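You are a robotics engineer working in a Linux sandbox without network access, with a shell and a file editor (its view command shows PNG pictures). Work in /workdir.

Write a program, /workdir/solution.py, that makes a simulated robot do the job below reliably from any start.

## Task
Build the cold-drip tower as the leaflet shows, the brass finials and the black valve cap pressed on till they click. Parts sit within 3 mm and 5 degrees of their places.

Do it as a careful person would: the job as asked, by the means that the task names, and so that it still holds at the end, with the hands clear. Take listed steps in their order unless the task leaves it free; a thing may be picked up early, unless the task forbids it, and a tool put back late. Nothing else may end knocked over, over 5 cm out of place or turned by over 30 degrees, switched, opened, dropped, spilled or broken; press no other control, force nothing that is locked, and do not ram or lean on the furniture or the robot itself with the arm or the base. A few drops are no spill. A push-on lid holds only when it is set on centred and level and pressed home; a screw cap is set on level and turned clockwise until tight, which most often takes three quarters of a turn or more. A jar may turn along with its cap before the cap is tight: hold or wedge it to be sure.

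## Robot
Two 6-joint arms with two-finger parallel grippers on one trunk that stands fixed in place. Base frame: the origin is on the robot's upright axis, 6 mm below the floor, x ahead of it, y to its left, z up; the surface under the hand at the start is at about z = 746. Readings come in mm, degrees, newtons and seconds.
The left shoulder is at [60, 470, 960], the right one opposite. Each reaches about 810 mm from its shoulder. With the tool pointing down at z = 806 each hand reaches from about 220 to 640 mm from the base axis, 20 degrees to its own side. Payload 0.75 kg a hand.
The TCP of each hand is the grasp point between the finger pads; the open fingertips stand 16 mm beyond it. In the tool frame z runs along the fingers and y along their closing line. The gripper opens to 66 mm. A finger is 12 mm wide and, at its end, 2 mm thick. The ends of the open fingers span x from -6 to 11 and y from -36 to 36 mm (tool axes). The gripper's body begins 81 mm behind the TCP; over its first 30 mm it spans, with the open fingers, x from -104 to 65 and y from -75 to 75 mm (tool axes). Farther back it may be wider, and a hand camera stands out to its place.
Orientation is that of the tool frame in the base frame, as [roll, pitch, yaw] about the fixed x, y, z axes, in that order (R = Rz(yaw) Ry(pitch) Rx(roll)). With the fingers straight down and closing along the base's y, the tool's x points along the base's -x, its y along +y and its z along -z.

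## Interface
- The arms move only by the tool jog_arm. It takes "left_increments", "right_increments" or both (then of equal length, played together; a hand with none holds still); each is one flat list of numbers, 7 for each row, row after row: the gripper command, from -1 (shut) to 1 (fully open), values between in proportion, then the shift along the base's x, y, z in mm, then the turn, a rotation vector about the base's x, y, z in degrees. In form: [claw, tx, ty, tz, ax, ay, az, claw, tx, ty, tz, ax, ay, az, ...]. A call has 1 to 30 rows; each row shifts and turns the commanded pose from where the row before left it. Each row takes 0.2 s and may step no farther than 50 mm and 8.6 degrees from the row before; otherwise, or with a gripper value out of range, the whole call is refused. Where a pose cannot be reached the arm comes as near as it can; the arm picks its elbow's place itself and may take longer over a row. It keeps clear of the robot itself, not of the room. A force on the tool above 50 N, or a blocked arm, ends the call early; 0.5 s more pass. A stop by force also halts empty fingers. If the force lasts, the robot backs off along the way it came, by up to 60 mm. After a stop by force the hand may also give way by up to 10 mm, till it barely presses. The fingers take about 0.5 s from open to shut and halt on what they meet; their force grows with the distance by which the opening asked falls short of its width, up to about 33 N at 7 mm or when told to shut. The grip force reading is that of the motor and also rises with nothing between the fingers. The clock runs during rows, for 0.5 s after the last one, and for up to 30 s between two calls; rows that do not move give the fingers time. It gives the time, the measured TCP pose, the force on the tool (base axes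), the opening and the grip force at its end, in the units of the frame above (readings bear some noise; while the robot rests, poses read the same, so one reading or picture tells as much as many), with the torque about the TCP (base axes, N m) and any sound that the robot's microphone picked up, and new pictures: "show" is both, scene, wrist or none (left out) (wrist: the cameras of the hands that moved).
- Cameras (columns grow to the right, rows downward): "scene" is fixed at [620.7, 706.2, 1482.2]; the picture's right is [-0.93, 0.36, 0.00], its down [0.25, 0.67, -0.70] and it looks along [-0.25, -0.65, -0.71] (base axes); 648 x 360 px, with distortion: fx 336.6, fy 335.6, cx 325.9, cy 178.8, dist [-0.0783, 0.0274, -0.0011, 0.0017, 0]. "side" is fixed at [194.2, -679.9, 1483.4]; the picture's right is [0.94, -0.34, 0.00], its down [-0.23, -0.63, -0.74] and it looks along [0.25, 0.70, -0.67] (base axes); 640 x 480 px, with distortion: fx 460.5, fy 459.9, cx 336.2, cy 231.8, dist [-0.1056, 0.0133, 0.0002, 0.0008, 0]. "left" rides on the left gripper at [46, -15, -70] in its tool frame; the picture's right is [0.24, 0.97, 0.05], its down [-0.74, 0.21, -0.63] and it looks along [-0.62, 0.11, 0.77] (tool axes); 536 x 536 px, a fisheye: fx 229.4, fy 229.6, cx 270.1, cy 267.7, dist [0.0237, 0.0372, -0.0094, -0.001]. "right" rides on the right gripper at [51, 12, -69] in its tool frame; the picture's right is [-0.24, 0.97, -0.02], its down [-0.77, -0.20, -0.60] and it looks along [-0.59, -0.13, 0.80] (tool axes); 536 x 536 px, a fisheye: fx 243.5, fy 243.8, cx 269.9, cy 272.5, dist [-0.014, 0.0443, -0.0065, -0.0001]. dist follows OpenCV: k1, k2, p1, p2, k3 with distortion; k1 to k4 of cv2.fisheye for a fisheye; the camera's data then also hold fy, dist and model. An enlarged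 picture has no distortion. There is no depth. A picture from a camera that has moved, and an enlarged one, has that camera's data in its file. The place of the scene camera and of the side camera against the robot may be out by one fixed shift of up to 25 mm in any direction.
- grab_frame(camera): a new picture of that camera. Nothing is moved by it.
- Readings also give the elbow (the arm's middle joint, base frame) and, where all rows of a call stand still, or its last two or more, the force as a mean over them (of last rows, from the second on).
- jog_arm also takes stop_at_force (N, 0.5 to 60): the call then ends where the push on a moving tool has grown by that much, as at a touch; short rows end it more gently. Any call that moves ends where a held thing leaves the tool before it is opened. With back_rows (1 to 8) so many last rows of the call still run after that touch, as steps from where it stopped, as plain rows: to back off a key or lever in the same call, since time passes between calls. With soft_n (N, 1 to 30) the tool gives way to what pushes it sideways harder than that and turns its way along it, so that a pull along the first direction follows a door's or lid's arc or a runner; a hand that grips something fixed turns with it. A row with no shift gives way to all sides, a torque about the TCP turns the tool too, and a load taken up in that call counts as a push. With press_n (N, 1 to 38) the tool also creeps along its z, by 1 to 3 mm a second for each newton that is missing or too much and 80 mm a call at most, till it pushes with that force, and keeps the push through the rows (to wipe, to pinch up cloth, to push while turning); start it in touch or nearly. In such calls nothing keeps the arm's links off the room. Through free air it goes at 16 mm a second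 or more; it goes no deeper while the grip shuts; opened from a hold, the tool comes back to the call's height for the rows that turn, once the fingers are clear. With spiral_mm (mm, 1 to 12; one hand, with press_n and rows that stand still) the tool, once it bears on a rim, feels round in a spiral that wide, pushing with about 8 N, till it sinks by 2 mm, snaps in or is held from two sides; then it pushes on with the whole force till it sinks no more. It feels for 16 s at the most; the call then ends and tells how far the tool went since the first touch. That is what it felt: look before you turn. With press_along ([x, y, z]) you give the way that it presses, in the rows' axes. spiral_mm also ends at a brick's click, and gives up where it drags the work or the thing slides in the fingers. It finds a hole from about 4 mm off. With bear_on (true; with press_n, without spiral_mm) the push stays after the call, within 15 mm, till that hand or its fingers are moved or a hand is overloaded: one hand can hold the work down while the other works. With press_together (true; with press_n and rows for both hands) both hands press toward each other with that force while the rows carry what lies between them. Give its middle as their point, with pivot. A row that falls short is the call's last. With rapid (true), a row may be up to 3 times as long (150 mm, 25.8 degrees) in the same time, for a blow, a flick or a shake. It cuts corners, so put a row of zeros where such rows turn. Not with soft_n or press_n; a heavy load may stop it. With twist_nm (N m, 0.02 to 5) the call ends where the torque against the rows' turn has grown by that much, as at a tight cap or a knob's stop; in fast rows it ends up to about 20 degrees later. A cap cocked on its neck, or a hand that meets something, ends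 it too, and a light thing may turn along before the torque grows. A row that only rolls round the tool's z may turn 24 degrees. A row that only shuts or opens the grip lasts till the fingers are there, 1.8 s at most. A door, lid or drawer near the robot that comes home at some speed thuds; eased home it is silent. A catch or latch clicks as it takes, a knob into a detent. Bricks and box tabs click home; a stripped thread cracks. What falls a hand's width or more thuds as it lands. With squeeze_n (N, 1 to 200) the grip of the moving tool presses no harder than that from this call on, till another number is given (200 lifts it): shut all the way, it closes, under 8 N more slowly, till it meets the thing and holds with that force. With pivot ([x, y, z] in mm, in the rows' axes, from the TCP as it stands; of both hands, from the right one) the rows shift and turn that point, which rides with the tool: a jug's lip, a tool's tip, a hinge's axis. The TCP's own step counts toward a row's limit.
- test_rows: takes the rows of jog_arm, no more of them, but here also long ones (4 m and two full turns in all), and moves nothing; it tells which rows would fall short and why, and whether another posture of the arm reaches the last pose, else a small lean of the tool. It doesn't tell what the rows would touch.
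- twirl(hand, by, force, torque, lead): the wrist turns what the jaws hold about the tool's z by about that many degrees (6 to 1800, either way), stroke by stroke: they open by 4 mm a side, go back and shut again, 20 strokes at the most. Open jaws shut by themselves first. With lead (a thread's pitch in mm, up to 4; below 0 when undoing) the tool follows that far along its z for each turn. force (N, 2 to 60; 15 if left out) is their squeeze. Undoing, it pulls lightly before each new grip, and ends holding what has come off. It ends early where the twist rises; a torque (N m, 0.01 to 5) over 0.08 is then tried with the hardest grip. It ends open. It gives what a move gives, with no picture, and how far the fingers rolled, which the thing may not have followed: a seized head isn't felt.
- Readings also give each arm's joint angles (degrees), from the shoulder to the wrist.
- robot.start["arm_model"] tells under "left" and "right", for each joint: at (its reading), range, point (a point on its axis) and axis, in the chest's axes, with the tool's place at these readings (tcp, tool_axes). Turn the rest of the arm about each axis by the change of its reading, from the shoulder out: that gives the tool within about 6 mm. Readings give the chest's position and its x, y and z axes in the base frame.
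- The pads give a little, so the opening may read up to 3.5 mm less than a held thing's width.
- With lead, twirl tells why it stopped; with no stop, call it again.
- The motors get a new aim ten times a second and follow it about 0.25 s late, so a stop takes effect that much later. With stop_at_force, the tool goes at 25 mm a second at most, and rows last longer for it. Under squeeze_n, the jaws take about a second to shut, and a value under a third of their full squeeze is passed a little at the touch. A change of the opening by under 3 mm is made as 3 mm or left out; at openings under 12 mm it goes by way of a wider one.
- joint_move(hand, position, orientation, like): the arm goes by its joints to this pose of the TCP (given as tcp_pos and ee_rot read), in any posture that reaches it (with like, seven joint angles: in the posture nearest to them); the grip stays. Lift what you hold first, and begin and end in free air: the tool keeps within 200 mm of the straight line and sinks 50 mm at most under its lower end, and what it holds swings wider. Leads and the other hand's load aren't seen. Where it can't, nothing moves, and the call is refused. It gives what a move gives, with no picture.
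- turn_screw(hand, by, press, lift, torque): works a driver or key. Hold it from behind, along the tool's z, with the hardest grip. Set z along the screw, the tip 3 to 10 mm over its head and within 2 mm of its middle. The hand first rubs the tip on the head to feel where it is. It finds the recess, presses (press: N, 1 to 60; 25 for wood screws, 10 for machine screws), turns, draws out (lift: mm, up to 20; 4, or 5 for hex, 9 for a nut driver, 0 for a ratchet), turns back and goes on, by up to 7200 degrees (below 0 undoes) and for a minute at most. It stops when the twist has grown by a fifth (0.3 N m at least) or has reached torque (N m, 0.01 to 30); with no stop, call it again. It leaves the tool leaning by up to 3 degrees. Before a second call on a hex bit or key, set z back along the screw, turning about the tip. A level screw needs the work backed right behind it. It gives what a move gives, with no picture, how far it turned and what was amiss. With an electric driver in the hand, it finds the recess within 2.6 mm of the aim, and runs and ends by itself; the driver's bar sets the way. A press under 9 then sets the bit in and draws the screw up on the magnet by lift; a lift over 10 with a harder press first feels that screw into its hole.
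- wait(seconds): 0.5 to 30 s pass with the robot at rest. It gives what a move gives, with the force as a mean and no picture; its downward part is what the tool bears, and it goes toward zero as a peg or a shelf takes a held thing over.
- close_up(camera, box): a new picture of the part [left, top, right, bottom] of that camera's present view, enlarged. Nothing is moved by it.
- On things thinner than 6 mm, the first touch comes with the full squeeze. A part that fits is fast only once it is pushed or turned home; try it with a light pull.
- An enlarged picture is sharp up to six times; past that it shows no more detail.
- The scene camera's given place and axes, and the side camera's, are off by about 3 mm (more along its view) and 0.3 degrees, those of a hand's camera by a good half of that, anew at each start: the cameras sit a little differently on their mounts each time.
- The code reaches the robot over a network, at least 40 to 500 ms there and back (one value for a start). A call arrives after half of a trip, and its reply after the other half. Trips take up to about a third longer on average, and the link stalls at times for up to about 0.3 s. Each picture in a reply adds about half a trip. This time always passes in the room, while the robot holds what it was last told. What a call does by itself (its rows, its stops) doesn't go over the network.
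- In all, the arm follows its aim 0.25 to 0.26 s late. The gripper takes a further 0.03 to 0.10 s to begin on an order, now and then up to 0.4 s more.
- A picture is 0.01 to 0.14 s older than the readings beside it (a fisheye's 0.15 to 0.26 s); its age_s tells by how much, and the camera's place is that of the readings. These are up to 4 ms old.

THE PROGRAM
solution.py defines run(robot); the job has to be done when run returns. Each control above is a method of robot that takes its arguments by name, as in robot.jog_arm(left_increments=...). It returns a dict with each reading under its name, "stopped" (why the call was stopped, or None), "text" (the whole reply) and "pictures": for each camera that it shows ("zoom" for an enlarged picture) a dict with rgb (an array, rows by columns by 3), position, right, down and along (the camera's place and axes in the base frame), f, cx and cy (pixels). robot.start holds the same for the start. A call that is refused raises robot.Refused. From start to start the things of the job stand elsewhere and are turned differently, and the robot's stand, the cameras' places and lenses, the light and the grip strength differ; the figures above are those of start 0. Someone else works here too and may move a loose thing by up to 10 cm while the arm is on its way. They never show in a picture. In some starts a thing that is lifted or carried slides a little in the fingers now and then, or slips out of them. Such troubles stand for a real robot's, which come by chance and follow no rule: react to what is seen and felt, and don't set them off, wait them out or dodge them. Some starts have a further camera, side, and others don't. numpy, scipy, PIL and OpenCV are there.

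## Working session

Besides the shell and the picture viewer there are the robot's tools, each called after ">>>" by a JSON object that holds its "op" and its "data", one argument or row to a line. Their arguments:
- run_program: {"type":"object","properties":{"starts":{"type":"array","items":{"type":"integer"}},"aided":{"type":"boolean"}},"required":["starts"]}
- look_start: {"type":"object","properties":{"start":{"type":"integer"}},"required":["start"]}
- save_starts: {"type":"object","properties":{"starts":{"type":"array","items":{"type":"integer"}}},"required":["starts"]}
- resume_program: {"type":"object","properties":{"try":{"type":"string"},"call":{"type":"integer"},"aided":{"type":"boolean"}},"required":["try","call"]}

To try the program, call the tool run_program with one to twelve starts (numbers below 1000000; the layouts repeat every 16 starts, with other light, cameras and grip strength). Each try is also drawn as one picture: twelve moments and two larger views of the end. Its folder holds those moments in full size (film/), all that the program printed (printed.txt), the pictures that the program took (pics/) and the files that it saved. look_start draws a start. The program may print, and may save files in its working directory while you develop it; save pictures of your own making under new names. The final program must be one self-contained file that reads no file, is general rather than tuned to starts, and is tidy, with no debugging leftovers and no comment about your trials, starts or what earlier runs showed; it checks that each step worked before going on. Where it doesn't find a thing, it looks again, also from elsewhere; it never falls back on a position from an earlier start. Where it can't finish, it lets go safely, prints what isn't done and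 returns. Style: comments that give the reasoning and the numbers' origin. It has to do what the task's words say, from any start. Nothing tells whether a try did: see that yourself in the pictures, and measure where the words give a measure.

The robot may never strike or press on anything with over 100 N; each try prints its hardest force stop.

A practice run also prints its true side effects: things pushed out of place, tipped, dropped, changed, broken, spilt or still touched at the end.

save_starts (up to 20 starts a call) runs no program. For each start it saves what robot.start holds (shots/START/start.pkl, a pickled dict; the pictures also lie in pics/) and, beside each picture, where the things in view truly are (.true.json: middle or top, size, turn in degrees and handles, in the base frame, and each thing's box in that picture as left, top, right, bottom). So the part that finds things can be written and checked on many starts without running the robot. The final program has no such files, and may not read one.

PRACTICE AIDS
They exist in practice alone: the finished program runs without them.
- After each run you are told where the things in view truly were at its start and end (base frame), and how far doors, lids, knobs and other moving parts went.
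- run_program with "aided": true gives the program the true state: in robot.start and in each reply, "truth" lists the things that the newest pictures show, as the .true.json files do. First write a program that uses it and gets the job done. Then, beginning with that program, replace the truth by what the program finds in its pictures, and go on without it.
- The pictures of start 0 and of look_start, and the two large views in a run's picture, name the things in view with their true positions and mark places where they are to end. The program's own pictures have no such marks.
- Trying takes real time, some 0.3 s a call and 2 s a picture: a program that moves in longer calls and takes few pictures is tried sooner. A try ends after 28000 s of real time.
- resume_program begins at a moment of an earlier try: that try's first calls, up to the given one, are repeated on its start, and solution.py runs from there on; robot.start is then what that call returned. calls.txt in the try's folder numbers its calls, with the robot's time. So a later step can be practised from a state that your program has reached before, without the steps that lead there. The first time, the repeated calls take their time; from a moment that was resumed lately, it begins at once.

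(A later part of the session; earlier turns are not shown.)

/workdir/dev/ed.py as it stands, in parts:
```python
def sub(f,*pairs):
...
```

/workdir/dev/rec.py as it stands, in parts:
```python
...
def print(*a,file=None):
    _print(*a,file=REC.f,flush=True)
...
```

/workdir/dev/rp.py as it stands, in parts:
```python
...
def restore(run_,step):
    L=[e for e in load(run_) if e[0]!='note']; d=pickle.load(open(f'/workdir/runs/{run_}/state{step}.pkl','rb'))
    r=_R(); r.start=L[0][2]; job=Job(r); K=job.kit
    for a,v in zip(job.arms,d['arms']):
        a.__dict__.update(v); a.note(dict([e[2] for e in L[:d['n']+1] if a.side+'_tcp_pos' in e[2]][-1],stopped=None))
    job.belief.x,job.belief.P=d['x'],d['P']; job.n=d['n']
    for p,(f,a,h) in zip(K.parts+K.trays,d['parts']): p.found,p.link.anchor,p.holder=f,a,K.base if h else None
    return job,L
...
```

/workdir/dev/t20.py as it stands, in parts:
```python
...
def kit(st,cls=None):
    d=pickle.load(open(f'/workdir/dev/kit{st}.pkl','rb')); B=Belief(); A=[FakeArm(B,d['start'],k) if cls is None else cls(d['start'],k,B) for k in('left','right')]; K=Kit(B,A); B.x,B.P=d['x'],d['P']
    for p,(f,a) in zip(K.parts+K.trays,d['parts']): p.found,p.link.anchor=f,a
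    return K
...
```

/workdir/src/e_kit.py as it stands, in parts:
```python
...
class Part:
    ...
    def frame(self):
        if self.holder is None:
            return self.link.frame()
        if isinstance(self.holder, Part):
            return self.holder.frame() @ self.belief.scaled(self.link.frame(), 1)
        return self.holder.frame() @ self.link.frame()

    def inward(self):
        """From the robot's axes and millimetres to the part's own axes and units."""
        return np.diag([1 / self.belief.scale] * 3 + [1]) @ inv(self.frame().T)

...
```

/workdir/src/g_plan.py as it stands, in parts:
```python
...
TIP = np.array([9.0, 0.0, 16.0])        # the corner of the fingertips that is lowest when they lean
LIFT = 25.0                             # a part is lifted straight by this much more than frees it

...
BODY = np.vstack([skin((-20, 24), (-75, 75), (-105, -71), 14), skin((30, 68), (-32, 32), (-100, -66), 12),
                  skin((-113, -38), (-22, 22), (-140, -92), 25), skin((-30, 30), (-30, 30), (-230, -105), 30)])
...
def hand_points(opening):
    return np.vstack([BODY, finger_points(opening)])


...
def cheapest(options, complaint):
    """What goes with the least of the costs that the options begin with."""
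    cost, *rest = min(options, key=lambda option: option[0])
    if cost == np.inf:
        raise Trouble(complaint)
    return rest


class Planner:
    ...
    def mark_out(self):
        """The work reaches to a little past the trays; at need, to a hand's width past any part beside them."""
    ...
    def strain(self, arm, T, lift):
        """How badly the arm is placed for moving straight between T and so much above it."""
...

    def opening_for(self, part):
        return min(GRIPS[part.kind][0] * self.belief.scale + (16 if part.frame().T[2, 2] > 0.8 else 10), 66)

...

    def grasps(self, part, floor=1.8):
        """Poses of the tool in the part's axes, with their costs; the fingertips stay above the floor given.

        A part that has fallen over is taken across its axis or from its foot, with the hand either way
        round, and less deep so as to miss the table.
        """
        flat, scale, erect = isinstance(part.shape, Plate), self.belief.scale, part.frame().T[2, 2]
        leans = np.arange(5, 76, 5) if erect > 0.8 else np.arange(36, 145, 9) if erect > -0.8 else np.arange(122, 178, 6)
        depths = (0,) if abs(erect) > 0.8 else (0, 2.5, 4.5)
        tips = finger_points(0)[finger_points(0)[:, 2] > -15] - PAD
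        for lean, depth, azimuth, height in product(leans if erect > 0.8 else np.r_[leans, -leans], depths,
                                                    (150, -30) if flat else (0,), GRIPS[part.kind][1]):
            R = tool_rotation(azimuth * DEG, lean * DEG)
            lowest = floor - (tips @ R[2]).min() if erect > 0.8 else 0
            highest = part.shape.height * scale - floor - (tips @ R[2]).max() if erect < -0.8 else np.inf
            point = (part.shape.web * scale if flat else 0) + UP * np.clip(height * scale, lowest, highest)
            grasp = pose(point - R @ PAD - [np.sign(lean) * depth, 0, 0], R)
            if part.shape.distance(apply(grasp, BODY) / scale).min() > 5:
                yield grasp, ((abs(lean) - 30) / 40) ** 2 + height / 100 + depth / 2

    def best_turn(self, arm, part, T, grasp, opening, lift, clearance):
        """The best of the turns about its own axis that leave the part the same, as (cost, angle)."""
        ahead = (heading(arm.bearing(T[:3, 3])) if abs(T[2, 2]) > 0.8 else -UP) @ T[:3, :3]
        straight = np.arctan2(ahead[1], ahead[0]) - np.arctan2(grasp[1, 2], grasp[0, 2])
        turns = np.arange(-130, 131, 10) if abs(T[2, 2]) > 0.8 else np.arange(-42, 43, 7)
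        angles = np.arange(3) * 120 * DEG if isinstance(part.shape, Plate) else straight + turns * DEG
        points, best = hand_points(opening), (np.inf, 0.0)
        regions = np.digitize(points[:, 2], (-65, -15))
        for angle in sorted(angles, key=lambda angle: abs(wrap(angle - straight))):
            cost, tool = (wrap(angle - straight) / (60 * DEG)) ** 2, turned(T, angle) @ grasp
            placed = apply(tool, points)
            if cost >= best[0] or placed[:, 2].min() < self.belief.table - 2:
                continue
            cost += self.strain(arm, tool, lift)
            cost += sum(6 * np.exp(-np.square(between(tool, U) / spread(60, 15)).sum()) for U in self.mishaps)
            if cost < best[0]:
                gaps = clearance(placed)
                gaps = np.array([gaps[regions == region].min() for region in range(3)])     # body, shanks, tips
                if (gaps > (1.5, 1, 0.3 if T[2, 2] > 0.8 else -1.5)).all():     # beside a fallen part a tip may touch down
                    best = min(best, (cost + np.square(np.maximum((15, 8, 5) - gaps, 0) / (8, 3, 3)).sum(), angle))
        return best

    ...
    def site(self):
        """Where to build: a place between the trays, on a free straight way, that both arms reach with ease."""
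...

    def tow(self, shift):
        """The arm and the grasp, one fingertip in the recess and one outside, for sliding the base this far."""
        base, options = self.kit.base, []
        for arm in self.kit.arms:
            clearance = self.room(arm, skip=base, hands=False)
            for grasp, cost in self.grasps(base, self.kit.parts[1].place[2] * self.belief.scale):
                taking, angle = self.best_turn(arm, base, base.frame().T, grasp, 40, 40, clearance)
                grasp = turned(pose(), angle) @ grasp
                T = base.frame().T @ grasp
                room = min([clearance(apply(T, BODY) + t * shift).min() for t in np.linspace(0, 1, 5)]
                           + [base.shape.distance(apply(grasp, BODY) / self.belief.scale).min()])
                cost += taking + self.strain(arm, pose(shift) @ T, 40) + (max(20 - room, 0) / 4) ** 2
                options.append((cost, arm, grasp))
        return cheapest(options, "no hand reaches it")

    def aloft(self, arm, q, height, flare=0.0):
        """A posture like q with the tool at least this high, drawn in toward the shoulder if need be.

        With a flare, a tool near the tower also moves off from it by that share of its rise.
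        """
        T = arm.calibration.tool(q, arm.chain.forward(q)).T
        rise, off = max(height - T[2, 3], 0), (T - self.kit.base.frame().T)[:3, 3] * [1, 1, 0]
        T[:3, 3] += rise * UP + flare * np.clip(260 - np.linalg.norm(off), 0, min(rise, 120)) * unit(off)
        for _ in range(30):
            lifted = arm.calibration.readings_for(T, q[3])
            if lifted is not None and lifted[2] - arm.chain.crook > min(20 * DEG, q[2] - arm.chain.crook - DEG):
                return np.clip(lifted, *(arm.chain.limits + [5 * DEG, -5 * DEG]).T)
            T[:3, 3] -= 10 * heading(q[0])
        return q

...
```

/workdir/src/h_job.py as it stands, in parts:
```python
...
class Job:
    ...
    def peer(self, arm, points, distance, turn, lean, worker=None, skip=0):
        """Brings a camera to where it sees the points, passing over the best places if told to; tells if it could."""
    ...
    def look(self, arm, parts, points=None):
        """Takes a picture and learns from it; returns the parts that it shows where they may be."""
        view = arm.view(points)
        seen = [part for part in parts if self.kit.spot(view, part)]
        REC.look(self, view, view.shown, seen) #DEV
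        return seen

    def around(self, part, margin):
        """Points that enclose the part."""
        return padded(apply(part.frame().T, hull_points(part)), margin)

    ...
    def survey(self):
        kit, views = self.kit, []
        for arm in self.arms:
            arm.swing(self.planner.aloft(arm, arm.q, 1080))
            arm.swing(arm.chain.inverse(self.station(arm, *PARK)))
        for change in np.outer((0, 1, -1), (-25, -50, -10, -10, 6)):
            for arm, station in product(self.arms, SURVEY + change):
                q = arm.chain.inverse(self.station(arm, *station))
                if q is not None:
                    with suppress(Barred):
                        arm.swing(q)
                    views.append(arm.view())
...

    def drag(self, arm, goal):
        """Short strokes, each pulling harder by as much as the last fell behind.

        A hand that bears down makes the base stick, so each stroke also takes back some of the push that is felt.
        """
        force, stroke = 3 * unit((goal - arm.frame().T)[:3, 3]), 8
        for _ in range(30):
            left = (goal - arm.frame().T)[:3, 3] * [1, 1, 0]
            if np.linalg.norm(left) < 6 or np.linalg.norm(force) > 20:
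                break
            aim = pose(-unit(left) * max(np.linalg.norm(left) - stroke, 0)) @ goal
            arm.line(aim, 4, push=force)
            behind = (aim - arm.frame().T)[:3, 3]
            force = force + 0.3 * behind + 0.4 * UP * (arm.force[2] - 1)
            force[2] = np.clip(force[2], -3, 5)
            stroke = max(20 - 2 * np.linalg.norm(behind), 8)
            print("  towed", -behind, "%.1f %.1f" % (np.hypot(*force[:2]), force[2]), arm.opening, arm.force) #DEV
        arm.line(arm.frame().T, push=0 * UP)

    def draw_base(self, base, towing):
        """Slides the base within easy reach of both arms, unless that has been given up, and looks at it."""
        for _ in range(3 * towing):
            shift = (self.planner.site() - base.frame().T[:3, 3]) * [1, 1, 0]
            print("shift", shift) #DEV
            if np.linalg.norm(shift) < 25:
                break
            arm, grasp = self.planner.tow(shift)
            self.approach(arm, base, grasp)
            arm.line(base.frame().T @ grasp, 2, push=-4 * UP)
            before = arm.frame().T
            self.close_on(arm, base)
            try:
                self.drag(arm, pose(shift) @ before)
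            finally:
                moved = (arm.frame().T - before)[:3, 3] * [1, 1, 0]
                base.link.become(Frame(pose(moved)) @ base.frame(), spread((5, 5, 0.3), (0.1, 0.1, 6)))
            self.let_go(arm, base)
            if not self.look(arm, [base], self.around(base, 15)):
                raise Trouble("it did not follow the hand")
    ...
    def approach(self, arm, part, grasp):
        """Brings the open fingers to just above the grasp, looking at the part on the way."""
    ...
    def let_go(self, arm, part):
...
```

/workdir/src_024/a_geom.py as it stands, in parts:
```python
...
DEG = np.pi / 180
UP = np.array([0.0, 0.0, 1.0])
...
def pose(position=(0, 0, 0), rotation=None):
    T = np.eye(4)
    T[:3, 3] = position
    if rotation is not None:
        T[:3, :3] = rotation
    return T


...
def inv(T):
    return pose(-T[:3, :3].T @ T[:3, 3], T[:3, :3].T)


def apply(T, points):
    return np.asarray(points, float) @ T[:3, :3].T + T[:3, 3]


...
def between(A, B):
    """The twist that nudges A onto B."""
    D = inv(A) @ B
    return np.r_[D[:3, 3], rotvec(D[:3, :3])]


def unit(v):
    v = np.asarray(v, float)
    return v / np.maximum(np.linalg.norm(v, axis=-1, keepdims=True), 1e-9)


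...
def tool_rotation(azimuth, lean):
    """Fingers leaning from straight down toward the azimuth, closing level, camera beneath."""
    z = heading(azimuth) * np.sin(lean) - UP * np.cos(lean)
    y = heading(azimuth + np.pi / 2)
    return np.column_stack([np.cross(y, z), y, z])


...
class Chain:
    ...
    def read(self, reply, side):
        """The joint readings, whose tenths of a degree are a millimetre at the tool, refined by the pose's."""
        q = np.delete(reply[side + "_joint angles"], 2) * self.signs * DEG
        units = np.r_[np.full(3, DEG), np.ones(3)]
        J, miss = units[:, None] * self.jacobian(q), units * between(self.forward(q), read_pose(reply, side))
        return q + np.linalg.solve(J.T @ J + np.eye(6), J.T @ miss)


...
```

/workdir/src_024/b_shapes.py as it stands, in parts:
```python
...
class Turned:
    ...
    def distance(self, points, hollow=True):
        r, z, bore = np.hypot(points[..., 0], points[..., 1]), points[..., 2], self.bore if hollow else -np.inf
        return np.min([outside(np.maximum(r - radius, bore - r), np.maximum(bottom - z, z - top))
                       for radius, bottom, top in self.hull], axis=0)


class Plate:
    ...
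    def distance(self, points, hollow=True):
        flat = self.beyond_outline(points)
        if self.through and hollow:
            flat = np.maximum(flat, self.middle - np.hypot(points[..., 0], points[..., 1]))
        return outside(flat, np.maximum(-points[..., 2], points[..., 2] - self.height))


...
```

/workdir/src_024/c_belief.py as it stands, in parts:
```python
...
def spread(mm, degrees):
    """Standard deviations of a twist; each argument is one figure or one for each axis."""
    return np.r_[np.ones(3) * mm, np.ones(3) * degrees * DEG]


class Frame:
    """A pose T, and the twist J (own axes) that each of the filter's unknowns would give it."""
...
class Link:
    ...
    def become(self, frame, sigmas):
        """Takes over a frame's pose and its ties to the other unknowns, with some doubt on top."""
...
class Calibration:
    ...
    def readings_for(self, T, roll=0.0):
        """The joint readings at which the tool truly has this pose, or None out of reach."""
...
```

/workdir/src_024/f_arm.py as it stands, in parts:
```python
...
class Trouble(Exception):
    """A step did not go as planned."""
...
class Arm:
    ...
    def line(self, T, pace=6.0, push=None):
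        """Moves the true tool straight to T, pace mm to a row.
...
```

>>> {"op": "run_program", "data": {
  "starts": [36,38,52,54,57,59],
  "aided": true
}}

```text
start 36: the program ran to its end; ended at 336 s after 168 calls; force stops 0; side effects: none; picture: runs/026_start36/film.png
truly, at the start (base frame, mm): drip tower base middle [591.0, -47.0, 755.0], turned -106.0 degrees; dark post middle [681.0, 353.0, 817.0], turned 53.0 degrees; pale post middle [600.0, 359.0, 819.0], turned -22.0 degrees; dark post middle [678.0, 296.0, 817.0], turned -66.0 degrees; pale post middle [592.0, 310.0, 819.0], turned -46.0 degrees; dark post middle [675.0, 239.0, 817.0], turned 58.0 degrees; pale post middle [606.0, 255.0, 819.0], turned 66.0 degrees; tower shelf middle [457.0, 292.0, 776.0], turned -154.0 degrees; tower shelf middle [399.0, -352.0, 776.0], turned 22.0 degrees; drip carafe middle [589.0, -204.0, 799.0], turned 143.0 degrees; grounds cylinder middle [469.0, -210.0, 795.0], turned 94.0 degrees; drip sieve middle [671.0, 132.0, 788.0], turned -81.0 degrees; shower dish middle [373.0, -173.0, 768.0], turned -165.0 degrees; water tank middle [591.0, -313.0, 803.0], turned 45.0 degrees; valve stem middle [600.0, 197.0, 805.0], turned -133.0 degrees; tank lid middle [598.0, -413.0, 767.0], turned 115.0 degrees
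truly, at the end (base frame, mm): drip tower base middle [457.0, -25.0, 755.0], turned -110.0 degrees; dark post middle [681.0, 353.0, 817.0], turned 53.0 degrees; pale post middle [600.0, 359.0, 819.0], turned -22.0 degrees; dark post middle [678.0, 296.0, 817.0], turned -66.0 degrees; pale post middle [592.0, 310.0, 819.0], turned -46.0 degrees; dark post middle [675.0, 239.0, 817.0], turned 58.0 degrees; pale post middle [606.0, 255.0, 819.0], turned 66.0 degrees; tower shelf middle [457.0, 292.0, 776.0], turned -154.0 degrees; tower shelf middle [399.0, -352.0, 776.0], turned 22.0 degrees; drip carafe middle [589.0, -204.0, 799.0], turned 143.0 degrees; grounds cylinder middle [469.0, -210.0, 795.0], turned 94.0 degrees; drip sieve middle [671.0, 132.0, 788.0], turned -81.0 degrees; shower dish middle [373.0, -173.0, 768.0], turned -165.0 degrees; water tank middle [591.0, -313.0, 803.0], turned 45.0 degrees; valve stem middle [600.0, 197.0, 805.0], turned -133.0 degrees; tank lid middle [598.0, -413.0, 767.0], turned 115.0 degrees
n16 tank lid 424.0/-296.4 dark post 395.7/-2.9
step 1 real 566

start 38: the program ran to its end; ended at 344 s after 139 calls; force stops 0; side effects: none; picture: runs/026_start38/film.png
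truly, at the start (base frame, mm): drip tower base middle [494.0, -70.0, 751.0], turned -116.0 degrees; dark post middle [701.0, 340.0, 814.0], turned 19.0 degrees; pale post middle [618.0, 354.0, 816.0], turned -115.0 degrees; dark post middle [687.0, 284.0, 814.0], turned -89.0 degrees; pale post middle [616.0, 286.0, 816.0], turned -175.0 degrees; dark post middle [674.0, 228.0, 814.0], turned -118.0 degrees; pale post middle [597.0, 258.0, 816.0], turned 36.0 degrees; tower shelf middle [486.0, 312.0, 773.0], turned -98.0 degrees; tower shelf middle [326.0, -379.0, 773.0], turned 138.0 degrees; drip carafe middle [522.0, -272.0, 796.0], turned 46.0 degrees; grounds cylinder middle [432.0, -246.0, 792.0], turned -170.0 degrees; drip sieve middle [619.0, 134.0, 785.0], turned -116.0 degrees; shower dish middle [356.0, -162.0, 764.0], turned 118.0 degrees; water tank middle [517.0, -376.0, 799.0], turned -6.0 degrees; valve stem middle [591.0, 199.0, 802.0], turned 160.0 degrees; tank lid middle [432.0, -489.0, 764.0], turned 14.0 degrees
truly, at the end (base frame, mm): drip tower base middle [430.0, -5.0, 751.0], turned -122.0 degrees; dark post middle [701.0, 340.0, 814.0], turned 19.0 degrees; pale post middle [618.0, 354.0, 816.0], turned -115.0 degrees; dark post middle [687.0, 284.0, 814.0], turned -89.0 degrees; pale post middle [616.0, 286.0, 816.0], turned -175.0 degrees; dark post middle [674.0, 228.0, 814.0], turned -118.0 degrees; pale post middle [597.0, 258.0, 816.0], turned 36.0 degrees; tower shelf middle [486.0, 312.0, 773.0], turned -98.0 degrees; tower shelf middle [326.0, -379.0, 773.0], turned 138.0 degrees; drip carafe middle [522.0, -272.0, 796.0], turned 46.0 degrees; grounds cylinder middle [432.0, -246.0, 792.0], turned -170.0 degrees; drip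 sieve middle [619.0, 134.0, 785.0], turned -116.0 degrees; shower dish middle [356.0, -162.0, 764.0], turned 118.0 degrees; water tank middle [517.0, -376.0, 799.0], turned -6.0 degrees; valve stem middle [591.0, 199.0, 802.0], turned 160.0 degrees; tank lid middle [432.0, -489.0, 764.0], turned 14.0 degrees
n16 tank lid 493.4/-300.0 ater tank 393.5/-218.3
step 1 real 508

start 52: the program ran to its end; ended at 258 s after 128 calls; force stops 0; side effects: none; picture: runs/026_start52/film.png
truly, at the start (base frame, mm): drip tower base middle [591.0, -47.0, 755.0], turned -106.0 degrees; dark post middle [681.0, 353.0, 817.0], turned 53.0 degrees; pale post middle [600.0, 359.0, 819.0], turned -22.0 degrees; dark post middle [678.0, 296.0, 817.0], turned -66.0 degrees; pale post middle [592.0, 310.0, 819.0], turned -46.0 degrees; dark post middle [675.0, 239.0, 817.0], turned 58.0 degrees; pale post middle [606.0, 255.0, 819.0], turned 66.0 degrees; tower shelf middle [457.0, 292.0, 776.0], turned -154.0 degrees; tower shelf middle [399.0, -352.0, 776.0], turned 22.0 degrees; drip carafe middle [589.0, -205.0, 799.0], turned 143.0 degrees; grounds cylinder middle [469.0, -210.0, 795.0], turned 94.0 degrees; drip sieve middle [671.0, 132.0, 788.0], turned -81.0 degrees; shower dish middle [373.0, -173.0, 768.0], turned -165.0 degrees; water tank middle [591.0, -313.0, 803.0], turned 45.0 degrees; valve stem middle [600.0, 197.0, 805.0], turned -133.0 degrees; tank lid middle [598.0, -413.0, 767.0], turned 115.0 degrees
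truly, at the end (base frame, mm): drip tower base middle [450.0, -29.0, 755.0], turned -104.0 degrees; dark post middle [681.0, 353.0, 817.0], turned 53.0 degrees; pale post middle [600.0, 359.0, 819.0], turned -22.0 degrees; dark post middle [678.0, 296.0, 817.0], turned -66.0 degrees; pale post middle [592.0, 310.0, 819.0], turned -46.0 degrees; dark post middle [675.0, 239.0, 817.0], turned 58.0 degrees; pale post middle [606.0, 255.0, 819.0], turned 66.0 degrees; tower shelf middle [457.0, 292.0, 776.0], turned -154.0 degrees; tower shelf middle [399.0, -352.0, 776.0], turned 22.0 degrees; drip carafe middle [589.0, -205.0, 799.0], turned 143.0 degrees; grounds cylinder middle [469.0, -210.0, 795.0], turned 94.0 degrees; drip sieve middle [671.0, 132.0, 788.0], turned -81.0 degrees; shower dish middle [373.0, -173.0, 768.0], turned -165.0 degrees; water tank middle [591.0, -313.0, 803.0], turned 45.0 degrees; valve stem middle [600.0, 197.0, 805.0], turned -133.0 degrees; tank lid middle [598.0, -413.0, 767.0], turned 115.0 degrees
n16 tank lid 421.5/-296.6 dark post 410.5/-3.0
step 1 real 464

start 54: the program ran to its end; ended at 293 s after 129 calls; force stops 0; side effects: none; picture: runs/026_start54/film.png
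truly, at the start (base frame, mm): drip tower base middle [494.0, -70.0, 751.0], turned -116.0 degrees; dark post middle [701.0, 340.0, 814.0], turned 19.0 degrees; pale post middle [618.0, 354.0, 816.0], turned -115.0 degrees; dark post middle [687.0, 284.0, 814.0], turned -89.0 degrees; pale post middle [616.0, 286.0, 816.0], turned -175.0 degrees; dark post middle [673.0, 228.0, 814.0], turned -118.0 degrees; pale post middle [597.0, 259.0, 816.0], turned 36.0 degrees; tower shelf middle [486.0, 312.0, 773.0], turned -98.0 degrees; tower shelf middle [326.0, -379.0, 773.0], turned 138.0 degrees; drip carafe middle [523.0, -272.0, 796.0], turned 46.0 degrees; grounds cylinder middle [432.0, -245.0, 792.0], turned -170.0 degrees; drip sieve middle [619.0, 134.0, 785.0], turned -116.0 degrees; shower dish middle [356.0, -162.0, 764.0], turned 118.0 degrees; water tank middle [517.0, -376.0, 799.0], turned -6.0 degrees; valve stem middle [591.0, 200.0, 802.0], turned 160.0 degrees; tank lid middle [432.0, -489.0, 764.0], turned 14.0 degrees
truly, at the end (base frame, mm): drip tower base middle [438.0, -5.0, 751.0], turned -124.0 degrees; dark post middle [701.0, 340.0, 814.0], turned 19.0 degrees; pale post middle [618.0, 354.0, 816.0], turned -115.0 degrees; dark post middle [687.0, 284.0, 814.0], turned -89.0 degrees; pale post middle [616.0, 286.0, 816.0], turned -175.0 degrees; dark post middle [673.0, 228.0, 814.0], turned -118.0 degrees; pale post middle [597.0, 259.0, 816.0], turned 36.0 degrees; tower shelf middle [486.0, 312.0, 773.0], turned -98.0 degrees; tower shelf middle [326.0, -379.0, 773.0], turned 138.0 degrees; drip carafe middle [523.0, -272.0, 796.0], turned 46.0 degrees; grounds cylinder middle [432.0, -245.0, 792.0], turned -170.0 degrees; drip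 sieve middle [619.0, 134.0, 785.0], turned -116.0 degrees; shower dish middle [356.0, -162.0, 764.0], turned 118.0 degrees; water tank middle [517.0, -376.0, 799.0], turned -6.0 degrees; valve stem middle [591.0, 200.0, 802.0], turned 160.0 degrees; tank lid middle [432.0, -489.0, 764.0], turned 14.0 degrees
n16 tank lid 493.7/-299.8 ater tank 391.9/-218.2
step 1 real 459

start 57: the program ran to its end; ended at 222 s after 112 calls; force stops 0; side effects: none; picture: runs/026_start57/film.png
truly, at the start (base frame, mm): drip tower base middle [563.0, 156.0, 749.0], turned -59.0 degrees; dark post middle [587.0, 539.0, 807.0], turned -23.0 degrees; pale post middle [525.0, 545.0, 810.0], turned 112.0 degrees; dark post middle [594.0, 486.0, 807.0], turned -49.0 degrees; pale post middle [557.0, 472.0, 810.0], turned -175.0 degrees; dark post middle [602.0, 432.0, 807.0], turned 93.0 degrees; pale post middle [562.0, 406.0, 810.0], turned 55.0 degrees; tower shelf middle [414.0, 434.0, 769.0], turned -168.0 degrees; tower shelf middle [506.0, -209.0, 769.0], turned -65.0 degrees; drip carafe middle [684.0, -168.0, 791.0], turned 106.0 degrees; grounds cylinder middle [557.0, -80.0, 787.0], turned 55.0 degrees; drip sieve middle [606.0, 355.0, 781.0], turned -82.0 degrees; shower dish middle [658.0, -289.0, 761.0], turned -105.0 degrees; water tank middle [640.0, -71.0, 794.0], turned -20.0 degrees; valve stem middle [540.0, 379.0, 797.0], turned 145.0 degrees; tank lid middle [469.0, -96.0, 761.0], turned 84.0 degrees
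truly, at the end (base frame, mm): drip tower base middle [484.0, 85.0, 749.0], turned -52.0 degrees; dark post middle [587.0, 539.0, 807.0], turned -23.0 degrees; pale post middle [525.0, 545.0, 810.0], turned 112.0 degrees; dark post middle [594.0, 486.0, 807.0], turned -49.0 degrees; pale post middle [557.0, 472.0, 810.0], turned -175.0 degrees; dark post middle [602.0, 432.0, 807.0], turned 93.0 degrees; pale post middle [562.0, 406.0, 810.0], turned 55.0 degrees; tower shelf middle [414.0, 434.0, 769.0], turned -168.0 degrees; tower shelf middle [506.0, -209.0, 769.0], turned -65.0 degrees; drip carafe middle [684.0, -168.0, 791.0], turned 106.0 degrees; grounds cylinder middle [557.0, -80.0, 787.0], turned 55.0 degrees; drip sieve middle [606.0, 355.0, 781.0], turned -82.0 degrees; shower dish middle [658.0, -289.0, 761.0], turned -105.0 degrees; water tank middle [640.0, -71.0, 794.0], turned -20.0 degrees; valve stem middle [540.0, 379.0, 797.0], turned 145.0 degrees; tank lid middle [469.0, -96.0, 761.0], turned 84.0 degrees
n16 pale post 430.1/-111.5 ower dish 409.1/-159.6
step 1 real 360

start 59: the program ran to its end; ended at 138 s after 68 calls; force stops 0; side effects: none; picture: runs/026_start59/film.png
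truly, at the start (base frame, mm): drip tower base middle [593.0, 38.0, 751.0], turned -119.0 degrees; dark post middle [636.0, 429.0, 812.0], turned 61.0 degrees; pale post middle [579.0, 412.0, 815.0], turned -81.0 degrees; dark post middle [636.0, 373.0, 812.0], turned 113.0 degrees; pale post middle [579.0, 351.0, 815.0], turned -77.0 degrees; dark post middle [637.0, 318.0, 812.0], turned 84.0 degrees; pale post middle [581.0, 294.0, 815.0], turned -35.0 degrees; tower shelf middle [451.0, 380.0, 773.0], turned -10.0 degrees; tower shelf middle [413.0, -264.0, 773.0], turned -55.0 degrees; drip carafe middle [602.0, -156.0, 795.0], turned -153.0 degrees; grounds cylinder middle [490.0, -138.0, 791.0], turned -92.0 degrees; drip sieve middle [619.0, 237.0, 784.0], turned -31.0 degrees; shower dish middle [583.0, -360.0, 764.0], turned 14.0 degrees; water tank middle [575.0, -240.0, 798.0], turned -118.0 degrees; valve stem middle [567.0, 271.0, 801.0], turned 169.0 degrees; tank lid middle [399.0, -135.0, 764.0], turned 169.0 degrees
truly, at the end (base frame, mm): drip tower base middle [466.0, 14.0, 751.0], turned -116.0 degrees; dark post middle [636.0, 429.0, 812.0], turned 61.0 degrees; pale post middle [579.0, 412.0, 815.0], turned -81.0 degrees; dark post middle [636.0, 373.0, 812.0], turned 113.0 degrees; pale post middle [579.0, 351.0, 815.0], turned -77.0 degrees; dark post middle [637.0, 318.0, 812.0], turned 84.0 degrees; pale post middle [581.0, 294.0, 815.0], turned -35.0 degrees; tower shelf middle [451.0, 380.0, 773.0], turned -10.0 degrees; tower shelf middle [413.0, -264.0, 773.0], turned -55.0 degrees; drip carafe middle [602.0, -156.0, 795.0], turned -153.0 degrees; grounds cylinder middle [490.0, -138.0, 791.0], turned -92.0 degrees; drip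 sieve middle [619.0, 237.0, 784.0], turned -31.0 degrees; shower dish middle [583.0, -360.0, 764.0], turned 14.0 degrees; water tank middle [575.0, -240.0, 798.0], turned -118.0 degrees; valve stem middle [567.0, 271.0, 801.0], turned 169.0 degrees; tank lid middle [399.0, -135.0, 764.0], turned 169.0 degrees
n16 ower dish 403.5/-163.7 dark post 390.4/-2.6
step 1 real 304
```

```bash
cd /workdir && for s in 36 38 52 54 57; do echo == $s; grep -E "shift|towed|TROUBLE|barred" runs/026_start$s/trace.txt | sed 's/  */ /g; s/; the comm.*measured one//' | cut -c1-90 | head -34; done
```

```text
== 36
shift [-140. 30. 0.]
 towed [ 6.5 -2.7 0.3] 5.1 -2.1 22.4 [13.2 7. -4.1]
 towed [ 5.2 -2.9 0.9] 6.8 -3.0 22.4 [13.9 6.4 -3. ]
 towed [ 4.5 -2.2 0.9] 8.3 -3.0 22.3 [14.3 4.4 -2.7]
 towed [ 3.9 -2.7 1.2] 9.7 -3.0 22.2 [15.1 4.1 -0.6]
 towed [ 3.8 -2.1 1.6] 11.0 -3.0 22.2 [14.5 2.4 -0.6]
 towed [ 2.9 -2. 2. ] 12.0 -3.0 22.1 [15. 0.9 0.7]
 towed [ 2. -0.9 2.6] 12.7 -3.0 22.0 [13.7 -0.5 0.5]
 towed [ 3.6 -1.4 2.9] 13.9 -3.0 21.9 [16.3 0. 1. ]
 towed [ 0.7 -0.3 2.9] 14.1 -3.0 21.8 [11.8 -3.2 1.5]
TROUBLE base stopped in row 3 (right hand): the held thing left the tool 57
 barred
shift [-90. 20. 0.]
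 towed [ 5. -3.1 0.2] 4.7 -2.0 22.8 [11.1 6.8 -3.9]
 towed [ 7. -2.5 0.1] 6.9 -3.0 22.7 [10.8 4.4 -3.6]
 towed [ 3.9 -2.3 0.4] 8.3 -3.0 22.7 [ 8.9 -1.2 -0.9]
 towed [ 4.9 -2.8 0.9] 10.0 -3.0 22.6 [14.2 3.8 -1.9]
 towed [ 4.5 -2.1 0.9] 11.4 -3.0 22.6 [14.3 2.7 -0.8]
 towed [ 1.9 -1.2 1.1] 12.1 -3.0 22.6 [11.4 0.3 -1.2]
 towed [-0.5 -0.6 1.8] 12.0 -3.0 22.6 [13.8 1.6 0.5]
 towed [ 2.9 -1.3 2. ] 13.0 -3.0 22.3 [14.3 0.7 1.2]
 towed [ 2.8 -0.9 2. ] 13.9 -3.0 22.2 [14.1 -1.2 0.2]
 towed [-1.6 1.2 2.6] 13.3 -3.0 22.1 [11.1 -2.3 1.1]
TROUBLE base stopped in row 4 (right hand): the held thing left the tool 117
 barred
shift [-10. 0. 0.]
 barred
== 38
shift [-60. 70. 0.]
 towed [ 5.1 -6. -0. ] 5.4 1.2 23.0 [-2.6 -9.6 3.9]
 towed [ 6.2 -3.4 1.7] 7.4 2.7 22.8 [ -2.5 -11.1 6.1]
TROUBLE base stopped in row 6 (right hand): the held thing left the tool 50
shift [-60. 70. 0.]
 towed [ 5.2 -5.9 0.3] 5.4 1.1 23.0 [-2.5 -9.7 4. ]
 towed [ 5.3 -4.7 0.3] 7.5 2.3 23.0 [ -3.1 -11.8 4.2]
 towed [ 4.2 -1.7 2.4] 8.7 1.9 22.3 [ 3.6 -6.4 1.8]
 towed [ 5. -3.8 2.9] 10.6 2.8 22.3 [ 0.7 -11.3 5.3]
TROUBLE base stopped in row 5 (right hand): the held thing left the tool 71
shift [-60. 60. 0.]
 towed [ 5.5 -5.5 0.2] 5.3 2.3 23.0 [-3.7 -9.5 7. ]
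 towed [ 5.6 -5.5 0.2] 7.7 4.4 23.0 [ -1.1 -12.8 6.3]
 towed [-2.8 4.7 2.2] 6.1 3.6 22.5 [ 0.9 -7.4 0.6]
 towed [ 1.5 -0.8 2.7] 6.6 2.5 22.3 [-0.8 -9.9 0.3]
 towed [ 7.1 -4.1 3. ] 9.1 1.7 22.3 [ 0.2 -10.8 1.3]
TROUBLE base stopped in row 4 (right hand): the held thing left the tool 93
shift [-40. 40. 0.]
TROUBLE base it is not where it was 105
 barred
shift [0. 0. 0.]
== 52
shift [-140. 30. 0.]
 towed [ 4.1 -3.6 0.5] 4.5 -2.6 22.4 [10.9 4.9 -5.1]
 towed [ 5.7 -3.3 0.8] 6.5 -3.0 22.1 [15.5 6.7 -2.9]
 towed [ 5.6 -2.3 0.9] 8.3 -3.0 22.1 [13.9 5.3 -2.4]
 towed [ 3.5 -2.2 0.9] 9.5 -3.0 22.1 [12.9 0.6 -1.1]
 towed [ 4.6 -2.4 1.5] 11.1 -3.0 22.1 [14.8 3.7 -1.7]
 towed [ 3.1 -1.7 1.6] 12.1 -3.0 22.1 [15.1 1.1 -0.1]
 towed [ 2.8 -1.7 2.4] 13.1 -3.0 22.1 [14.1 1.6 0.3]
 towed [ 3.1 -1.4 2.6] 14.1 -3.0 21.8 [15.5 -0.8 0.4]
 towed [ 2.9 -0.7 2.8] 15.0 -3.0 21.8 [16. -2. 1.]
 towed [ 1.3 -0.1 3.1] 15.3 -3.0 21.8 [14.3 -2.7 1.4]
TROUBLE base stopped in row 5 (right hand): the held thing left the tool 58
 barred
shift [-80. 10. 0.]
 towed [3. 4. 0.5] 4.0 -2.4 22.1 [11.1 -7.6 -4.7]
 towed [3.6 4.3 0.5] 5.4 -3.0 22.4 [12.9 -7.9 -2.4]
 towed [3.4 3.2 0.6] 6.7 -3.0 22.4 [13.5 -6.9 -2.1]
 towed [3.7 2.2 0.6] 8.0 -3.0 22.4 [13.3 -4.4 -1.4]
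 towed [3.3 1.6 0.9] 9.1 -3.0 22.4 [12.6 -4.9 -1.9]
 towed [1.7 1.3 1.1] 9.7 -3.0 22.4 [13.3 -4. -2. ]
 towed [2.4 1.5 1.3] 10.6 -3.0 22.1 [13.2 -2.5 -0.2]
 towed [1.2 1. 1.3] 11.0 -3.0 22.1 [14.3 -3.4 -0.3]
 towed [0.7 1.2 1.7] 11.4 -3.0 22.1 [14.3 -2.5 -1.6]
shift [-10. 0. 0.]
== 54
shift [-60. 70. 0.]
 towed [ 5.3 -4.9 0.2] 5.1 2.5 22.8 [-2.1 -9.1 7.5]
 towed [ 4.2 -4.1 0.7] 6.9 3.1 22.8 [-0.6 -8.8 3. ]
 towed [-5.2 6.5 2.1] 4.4 2.5 22.4 [-0.6 -6.2 1. ]
 towed [1.4 0.7 2.6] 4.6 2.6 22.4 [-1.4 -8.2 3.2]
TROUBLE base stopped in row 7 (right hand): the held thing left the tool 52
shift [-40. 40. 0.]
 towed [ 5.7 -5.5 0.2] 5.4 2.5 22.8 [-2.2 -9.9 7.5]
TROUBLE base stopped in row 6 (right hand): the held thing left the tool 70
shift [-40. 40. 0.]
 towed [ 5.6 -5.1 0.3] 5.3 1.4 22.8 [ -3.9 -11.2 4.7]
 towed [ 3.8 -0.7 1. ] 6.3 1.8 22.8 [ 0.9 -6.2 2.7]
 towed [ 2.7 -1.1 1.8] 7.1 1.9 22.4 [-0.6 -9.7 2.7]
 towed [-1.1 2.6 2.7] 6.4 1.7 22.4 [ 1.5 -7.7 2.4]
TROUBLE base stopped in row 4 (right hand): the held thing left the tool 91
 barred
shift [-20. 20. 0.]
 towed [ 5.6 -5.3 0.2] 5.3 2.3 22.8 [ -3.6 -12.8 6.9]
 towed [ 1.2 -0.4 1. ] 5.7 1.9 22.4 [ 0.1 -7.8 0.7]
 towed [2.2 0.4 2.5] 6.1 1.5 22.4 [ 0. -7.3 2. ]
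shift [0. 0. 0.]
 barred
== 57
shift [-80. -90. 0.]
 towed [4.9 5.9 0.1] 5.3 -1.3 21.5 [ 6.6 -0.2 -2.1]
 towed [2.8 3.9 0.2] 6.7 -2.1 21.5 [ 4.7 2.8 -0.9]
 towed [-1.9 -1.9 1.2] 5.9 -3.0 21.2 [ 6. 1.3 -0.9]
 towed [3.4 4.5 2. ] 7.6 -3.0 21.2 [ 5.6 2.7 -2.4]
 towed [1.8 2.4 2.2] 8.6 -0.8 21.0 [-2.3 9.6 8.2]
 towed [8.2 9.4 2.1] 12.3 2.5 21.0 [ 3.9 9.7 10.9]
TROUBLE base stopped in row 6 (left hand): the held thing left the tool 54
shift [-50. -60. 0.]
 towed [4.6 5.8 0.3] 5.2 0.2 21.5 [-0.8 6.7 1.7]
 towed [0.7 1.6 0.7] 5.8 -1.6 21.2 [ 5.4 0.6 -3. ]
 towed [8.1 9.5 0.8] 9.5 2.3 21.2 [-0.3 10.5 11.3]
 towed [2.7 2.6 1.3] 10.6 3.8 21.0 [3.6 7.4 5.9]
TROUBLE base stopped in row 7 (left hand): the held thing left the tool 75
shift [-30. -30. 0.]
 towed [5.5 5.6 0.1] 5.4 2.7 21.5 [2.8 4.6 7.8]
 towed [4.3 4.7 0.4] 7.2 3.3 21.2 [3.5 6.3 2.8]
 towed [-4.5 -5.3 1.5] 5.2 1.3 21.5 [ 1.4 3.4 -2.9]
 towed [3.6 2.3 1.5] 6.4 4.0 21.0 [4.3 3.3 9. ]
 towed [-0. -1. 2.3] 6.2 4.3 21.0 [0.8 7.2 3.3]
 towed [7.3 5.4 2.2] 8.9 5.0 21.0 [3.8 7.4 8.9]
TROUBLE base stopped in row 6 (left hand): the held thing left the tool 98
shift [0. 0. 0.]
```

```bash
cd /workdir && grep -n "class Plate" -A32 src/b_shapes.py | cut -c1-150; grep -n '"base"' src/*.py | cut -c1-170; grep -n "def tool_rotation" -A6 src/a_geom.py; cat dev/ed.py
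```

```text
84:class Plate:
85-    """A polygon grown by a rounded border; the tower's plates have a round middle and post holes."""
86-
87-    def __init__(self, corners, border, height, middle=0.0, through=False):
88-        self.corners, self.border, self.height = np.array(corners, float), border, height
89-        self.middle, self.through = middle, through
90-        self.radius = np.linalg.norm(corners[0]) + border
91-        self.web = heading(60 * DEG) * (middle + POST_CIRCLE / 2 + border) / 2      # between the middle and an edge
92-        self.sides = np.roll(self.corners, -1, 0) - self.corners
93-        self.normals = np.cross(unit(self.sides), UP)
94-
95-    def resting(self, tilt):
96-        return pose()
97-
98-    def outline(self, spacing):
99-        points, outs = [], []
100-        for corner, side, normal in zip(self.corners, self.sides, self.normals):
101-            count = int(2 * self.border / spacing) + 2
102-            for a in (np.arange(count, 0, -1) - 0.5) / count * 2 * np.pi / len(self.sides):
103-                points.append(corner)
104-                outs.append(rot(-UP * a) @ normal)
105-            count = int(0.8 * np.linalg.norm(side) / spacing) + 2
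106-            for t in (np.arange(count) + 0.5) / count:
107-                points.append(corner + side * t)
108-                outs.append(normal)
109-        return np.array(points) + np.array(outs) * self.border, np.array(outs)
110-
111-    def edges(self, eye, spacing):
112-        p, out = self.outline(spacing)
113-        rims = [(p, np.cross(UP, out), out)]
114-        if self.middle:
115-            for centre, radius, fine in [((0, 0, 0), self.middle, 1)] + [(c, 5.35, 2) for c in CORNERS]:
116-                p, t, out = ring_points(radius, 0, spacing / fine, centre)
src/b_shapes.py:206:    "base": Plate(CORNERS, 26, 24, middle=37.25),
src/b_shapes.py:234:    "base": (48, (24,), (-0.34, 0.11, 0.0), 0.5),
src/b_shapes.py:250:TILTS = {"base": (0,), "shelf": (0,), "dark post": (0, 90), "pale post": (0, 90), "stem": (0, 90), "sieve": (0, 108),
src/b_shapes.py:262:    ("base", UP * 0),
src/d_vision.py:245:        for kind in ("base", "shelf"):
src/e_kit.py:145:                sightings[view, plates[0 if kind == "base" else 1 if T[1, 3] > 0 else 2]] = match
src/g_plan.py:12:    "tank": (54.4, (78,)), "stem": (10, (94,)), "lid": (58, (12,)), "cap": (24.2, (8,)), "base": (21.75, (0,)),
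src/h_job.py:331:        decks = [other for other in self.kit.parts[:self.kit.parts.index(part)] if other.kind in ("base", "shelf", "lid")]
73:def tool_rotation(azimuth, lean):
74-    """Fingers leaning from straight down toward the azimuth, closing level, camera beneath."""
75-    z = heading(azimuth) * np.sin(lean) - UP * np.cos(lean)
76-    y = heading(azimuth + np.pi / 2)
77-    return np.column_stack([np.cross(y, z), y, z])
78-
79-
def sub(f,*pairs):
    f='/workdir/'+f; s=open(f).read()
    for a,b in zip(pairs[::2],pairs[1::2]):
        if isinstance(a,tuple):
            assert s.count(a[0])==1,(f,a,s.count(a[0])); i=s.index(a[0]); j=s.index(a[1],i+1) if a[1] else len(s); s=s[:i]+b+s[j:]
        else:
            assert s.count(a)==1,(f,a,s.count(a)); s=s.replace(a,b)
    open(f,'w').write(s)
```

```bash
cd /workdir && cat > /tmp/e2.py <<'E'
exec(open('/workdir/dev/ed.py').read())
sub('src/g_plan.py',
'"base": (21.75, (0,))','"base": (66, (0,))',
('    def tow(self, shift):','    def aloft('),'''    def tow(self, shift):
        """The arm, and its pose in the base's axes, for sliding the base this far by one fingertip in its recess.

        A pinch would creep out of so shallow a recess. The finger's inner face is undercut, and hooks.
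        """
        base, scale, options = self.kit.base, self.belief.scale, []
        T = base.frame().T
        hook = apply(T, self.kit.parts[1].place * scale) + unit(shift) * (base.shape.middle * scale - PLAY)
        for arm in self.kit.arms:
            clearance = self.room(arm, skip=base, hands=False)
            for lean, skew, side in product(range(10, 56, 5), (0, 10, 20), (1, -1)):
                R = tool_rotation(np.arctan2(shift[1], shift[0]) + side * (90 + skew) * DEG, lean * DEG)
                tool = pose(hook - R @ (TIP + [0, side * 33, 0]), R)
                room = min([clearance(apply(tool, hand_points(66)) + t * shift).min() for t in np.linspace(0, 1, 8)]
                           + [base.shape.distance(apply(base.inward() @ tool, BODY)).min()])
                cost = self.strain(arm, tool, 50) + self.strain(arm, pose(shift) @ tool, 50) + self.misgiving(tool)
                cost += (skew / 15) ** 2 + (lean / 40) ** 2 + (max(12 - room, 0) / 3) ** 2 if room > 2 else np.inf
                options.append((cost, arm, inv(T) @ tool))
        return cheapest(options, "no hand reaches it")

''',
'''            cost += self.strain(arm, tool, lift)
            cost += sum(6 * np.exp(-np.square(between(tool, U) / spread(60, 15)).sum()) for U in self.mishaps)
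''','''            cost += self.strain(arm, tool, lift) + self.misgiving(tool)
''',
'''    def opening_for(self, part):''','''    def misgiving(self, T):
        """A cost for poses like one at which something went wrong."""
        return sum(6 * np.exp(-np.square(between(T, U) / spread(60, 15)).sum()) for U in self.mishaps)

    def opening_for(self, part):''',
'''    def grasps(self, part, floor=1.8):
        """Poses of the tool in the part's axes, with their costs; the fingertips stay above the floor given.
''','''    def grasps(self, part):
        """Poses of the tool in the part's axes, with their costs; the fingertips stay just above what it stands on.
''',
'lowest = floor - ','lowest = 1.8 - ','* scale - floor - ','* scale - 1.8 - ',
'''LIFT = 25.0   ''','''PLAY = 14.0                             # the fingertip that tows the base enters its recess this far from the wall
LIFT = 25.0   ''')
sub('src/h_job.py',
('    def drag(self, arm, goal):','        for arm in self.arms:\n            self.peer(arm, self.around(base, 0)'),'''    def drag(self, arm, goal):
        """Short strokes, each pulling harder by as much as the last fell behind.

        The hand bears down with some 5 N, more if it rides up: enough to stay hooked, too little to jam the base.
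        """
        force, stroke = -2 * UP, PLAY
        for _ in range(30):
            left = (goal - arm.frame().T)[:3, 3] * [1, 1, 0]
            if np.linalg.norm(left) < 6 or left @ force < 0 and np.linalg.norm(left) < 20 or np.linalg.norm(force) > 22:
                break
            aim = pose(-unit(left) * max(np.linalg.norm(left) - stroke, 0)) @ goal
            arm.line(aim, 4, push=force)
            behind = (aim - arm.frame().T)[:3, 3]
            force = force + behind * [0.3, 0.3, 0.8] + 0.3 * UP * (arm.force[2] - 5)
            force[2], stroke = np.clip(force[2], -6, 2), max(20 - 2 * np.linalg.norm(behind), 8)
            print("  towed", -behind, "%.1f %.1f" % (np.hypot(*force[:2]), force[2]), arm.force) #DEV
        arm.line(arm.frame().T, push=0 * UP)

    def draw_base(self, base, towing):
        """Slides the base within easy reach of both arms, unless that has been given up, and looks at it."""
        for _ in range(3 * towing):
            shift = (self.planner.site() - base.frame().T[:3, 3]) * [1, 1, 0]
            print("shift", shift) #DEV
            if np.linalg.norm(shift) < 25:
                break
            arm, hook = self.planner.tow(shift)
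            self.approach(arm, base, hook)
            arm.line(base.frame().T @ hook, 2, push=-4 * UP)
            before = pose(PLAY * unit(shift)) @ arm.frame().T
            try:
                self.drag(arm, pose(shift) @ before)
            finally:
                moved = (arm.frame().T - before)[:3, 3] * [1, 1, 0]
                base.link.become(Frame(pose(moved)) @ base.frame(), spread((5, 5, 0.3), (0.1, 0.1, 6)))
            self.let_go(arm, base)
            if not self.look(arm, [base], self.around(base, 15)):
                raise Trouble("it did not follow the hand")
''')
E
python3 /tmp/e2.py && python3 dev/build.py 1 && cat dev/t20.py | head -30; cat dev/rp.py | head -40
```

```text
exec(open('/workdir/dev/off.py').read())
def kit(st,cls=None):
    d=pickle.load(open(f'/workdir/dev/kit{st}.pkl','rb')); B=Belief(); A=[FakeArm(B,d['start'],k) if cls is None else cls(d['start'],k,B) for k in('left','right')]; K=Kit(B,A); B.x,B.P=d['x'],d['P']
    for p,(f,a) in zip(K.parts+K.trays,d['parts']): p.found,p.link.anchor=f,a
    return K
def plan_view(K,marks=()):
    im=np.full((330,600,3),255,np.uint8); px=lambda P:np.round(np.c_[300-P[:,1]/2.5,330-P[:,0]/2.5]).astype(np.int32)
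    for p in K.trays+K.parts:
        if not p.found: continue
        o=p.shape.outline(5)[0] if isinstance(p.shape,Plate) else ring_points(p.shape.radius,0,3)[0]
        P=px(apply(p.frame().T,o*K.belief.scale)); cv2.polylines(im,[cv2.convexHull(P)],True,(0,0,0),1,cv2.LINE_AA)
        if p.kind!='tray': cv2.putText(im,p.kind[:3],tuple(P.mean(0).astype(int).tolist()),0,.35,(200,0,0))
    for a in K.arms: cv2.circle(im,tuple(px(a.chain.shoulder[None])[0].tolist()),int(640/2.5),(0,0,255),1)
    for m in marks: cv2.circle(im,tuple(px(m[None])[0].tolist()),3,(0,160,0),-1)
    return im
if __name__=='__main__':
    mont([plan_view(kit(s))[20:270,40:560] for s in range(16)],3,'out/m.png',1)
# job,L = restore(run,step): job state (current src) at stateN.pkl; goto(job,L,n) notes replies up to call n; getview(job,L,n)
exec(open('/workdir/dev/off.py').read())
class _R:
    class Refused(Exception): pass
    def note(s,*a): pass
    look=mark=note
REC=_R()
def restore(run_,step):
    L=[e for e in load(run_) if e[0]!='note']; d=pickle.load(open(f'/workdir/runs/{run_}/state{step}.pkl','rb'))
    r=_R(); r.start=L[0][2]; job=Job(r); K=job.kit
    for a,v in zip(job.arms,d['arms']):
        a.__dict__.update(v); a.note(dict([e[2] for e in L[:d['n']+1] if a.side+'_tcp_pos' in e[2]][-1],stopped=None))
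    job.belief.x,job.belief.P=d['x'],d['P']; job.n=d['n']
    for p,(f,a,h) in zip(K.parts+K.trays,d['parts']): p.found,p.link.anchor,p.holder=f,a,K.base if h else None
    return job,L
def goto(job,L,n):
    for e in L[job.n+1:n+1]:
        for a in job.arms:
            if a.side+'_increments' in e[1] or e[1].get('hand')==a.side and 'time' in e[2]: a.note(dict(e[2],stopped=None))
    job.n=n
def getview(job,L,n):
    goto(job,L,n); a=job.arms[L[n][1]['camera']=='right']; p=list(L[n][2]['pictures'].values())[0]; a.read=camera_pose(p)@inv(a.mount); return View(p,a)
def truth_at(L,n,s):
    return [true_pose(t,s) for t in L[n][2].get('truth',[]) if t['name'] in NAMES]
```

```bash
cd /workdir && ls runs/026_start36/state* runs/024_start33/state* | head -4; cat > dev/t65.py <<'E'
exec(open('/workdir/dev/rp.py').read())
import glob,time as tm
for d in sorted(glob.glob('/workdir/runs/024_start*'))+['x/026_start36']:
    try: job,L=restore(d.split('/')[-1],0)
    except Exception as e: continue
    P=job.planner; P.mark_out(); T=job.kit.base.frame().T; sh=(P.site()-T[:3,3])*[1,1,0]
    if np.linalg.norm(sh)<25: continue
    t=tm.time()
    try: a,h=P.tow(sh)
    except Trouble as e: print(d[-2:],sh,e); continue
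    print(d[-2:],sh,a.side,'lean %.0f'%(np.arccos(-h[2,2])/DEG),np.round(a.calibration.readings_for(T@h,0)/DEG),'%.1f %.1f'%(P.strain(a,T@h,50),P.strain(a,pose(sh)@T@h,50)),'%.1fs'%(tm.time()-t))
E
python3 dev/t65.py
```

```text
runs/024_start33/state0.pkl
runs/024_start33/state1.pkl
runs/024_start33/state10.pkl
runs/024_start33/state11.pkl
33 [-40.  30.   0.] right lean 10 [55. 50. 69.  0. 50.  0.] 0.0 0.0 1.2s
34 [-110.    0.    0.] left lean 10 [-43.  49.  69. -10.  56.  48.] 0.0 0.0 1.4s
38 [-60.  70.   0.] right lean 20 [51. 49. 70. -6. 42. 16.] 0.0 0.0 1.2s
39 [-50.  60.   0.] right lean 10 [54. 49. 69. -2. 53. 20.] 0.0 0.0 1.3s
41 [-80. -80.   0.] left lean 10 [-39.  54.  59.   1.  58.   4.] 0.0 0.0 1.2s
42 [-50.  20.   0.] right lean 20 [ 48.  54.  59.  13.  48. -28.] 0.0 0.0 1.3s
43 [-130.  -20.    0.] left lean 25 [-37.  59.  50. -25.  54.  53.] 0.3 0.1 1.3s
44 [-100.   20.    0.] right lean 10 [ 42.  50.  66.   6.  56. -38.] 0.0 0.0 1.2s
46 [-100.   10.    0.] left lean 15 [-46.  56.  55. -16.  58.  56.] 0.1 0.1 1.3s
36 [-140.   30.    0.] right lean 30 [ 38.  57.  56.  25.  48. -53.] 0.1 0.1 1.2s
```

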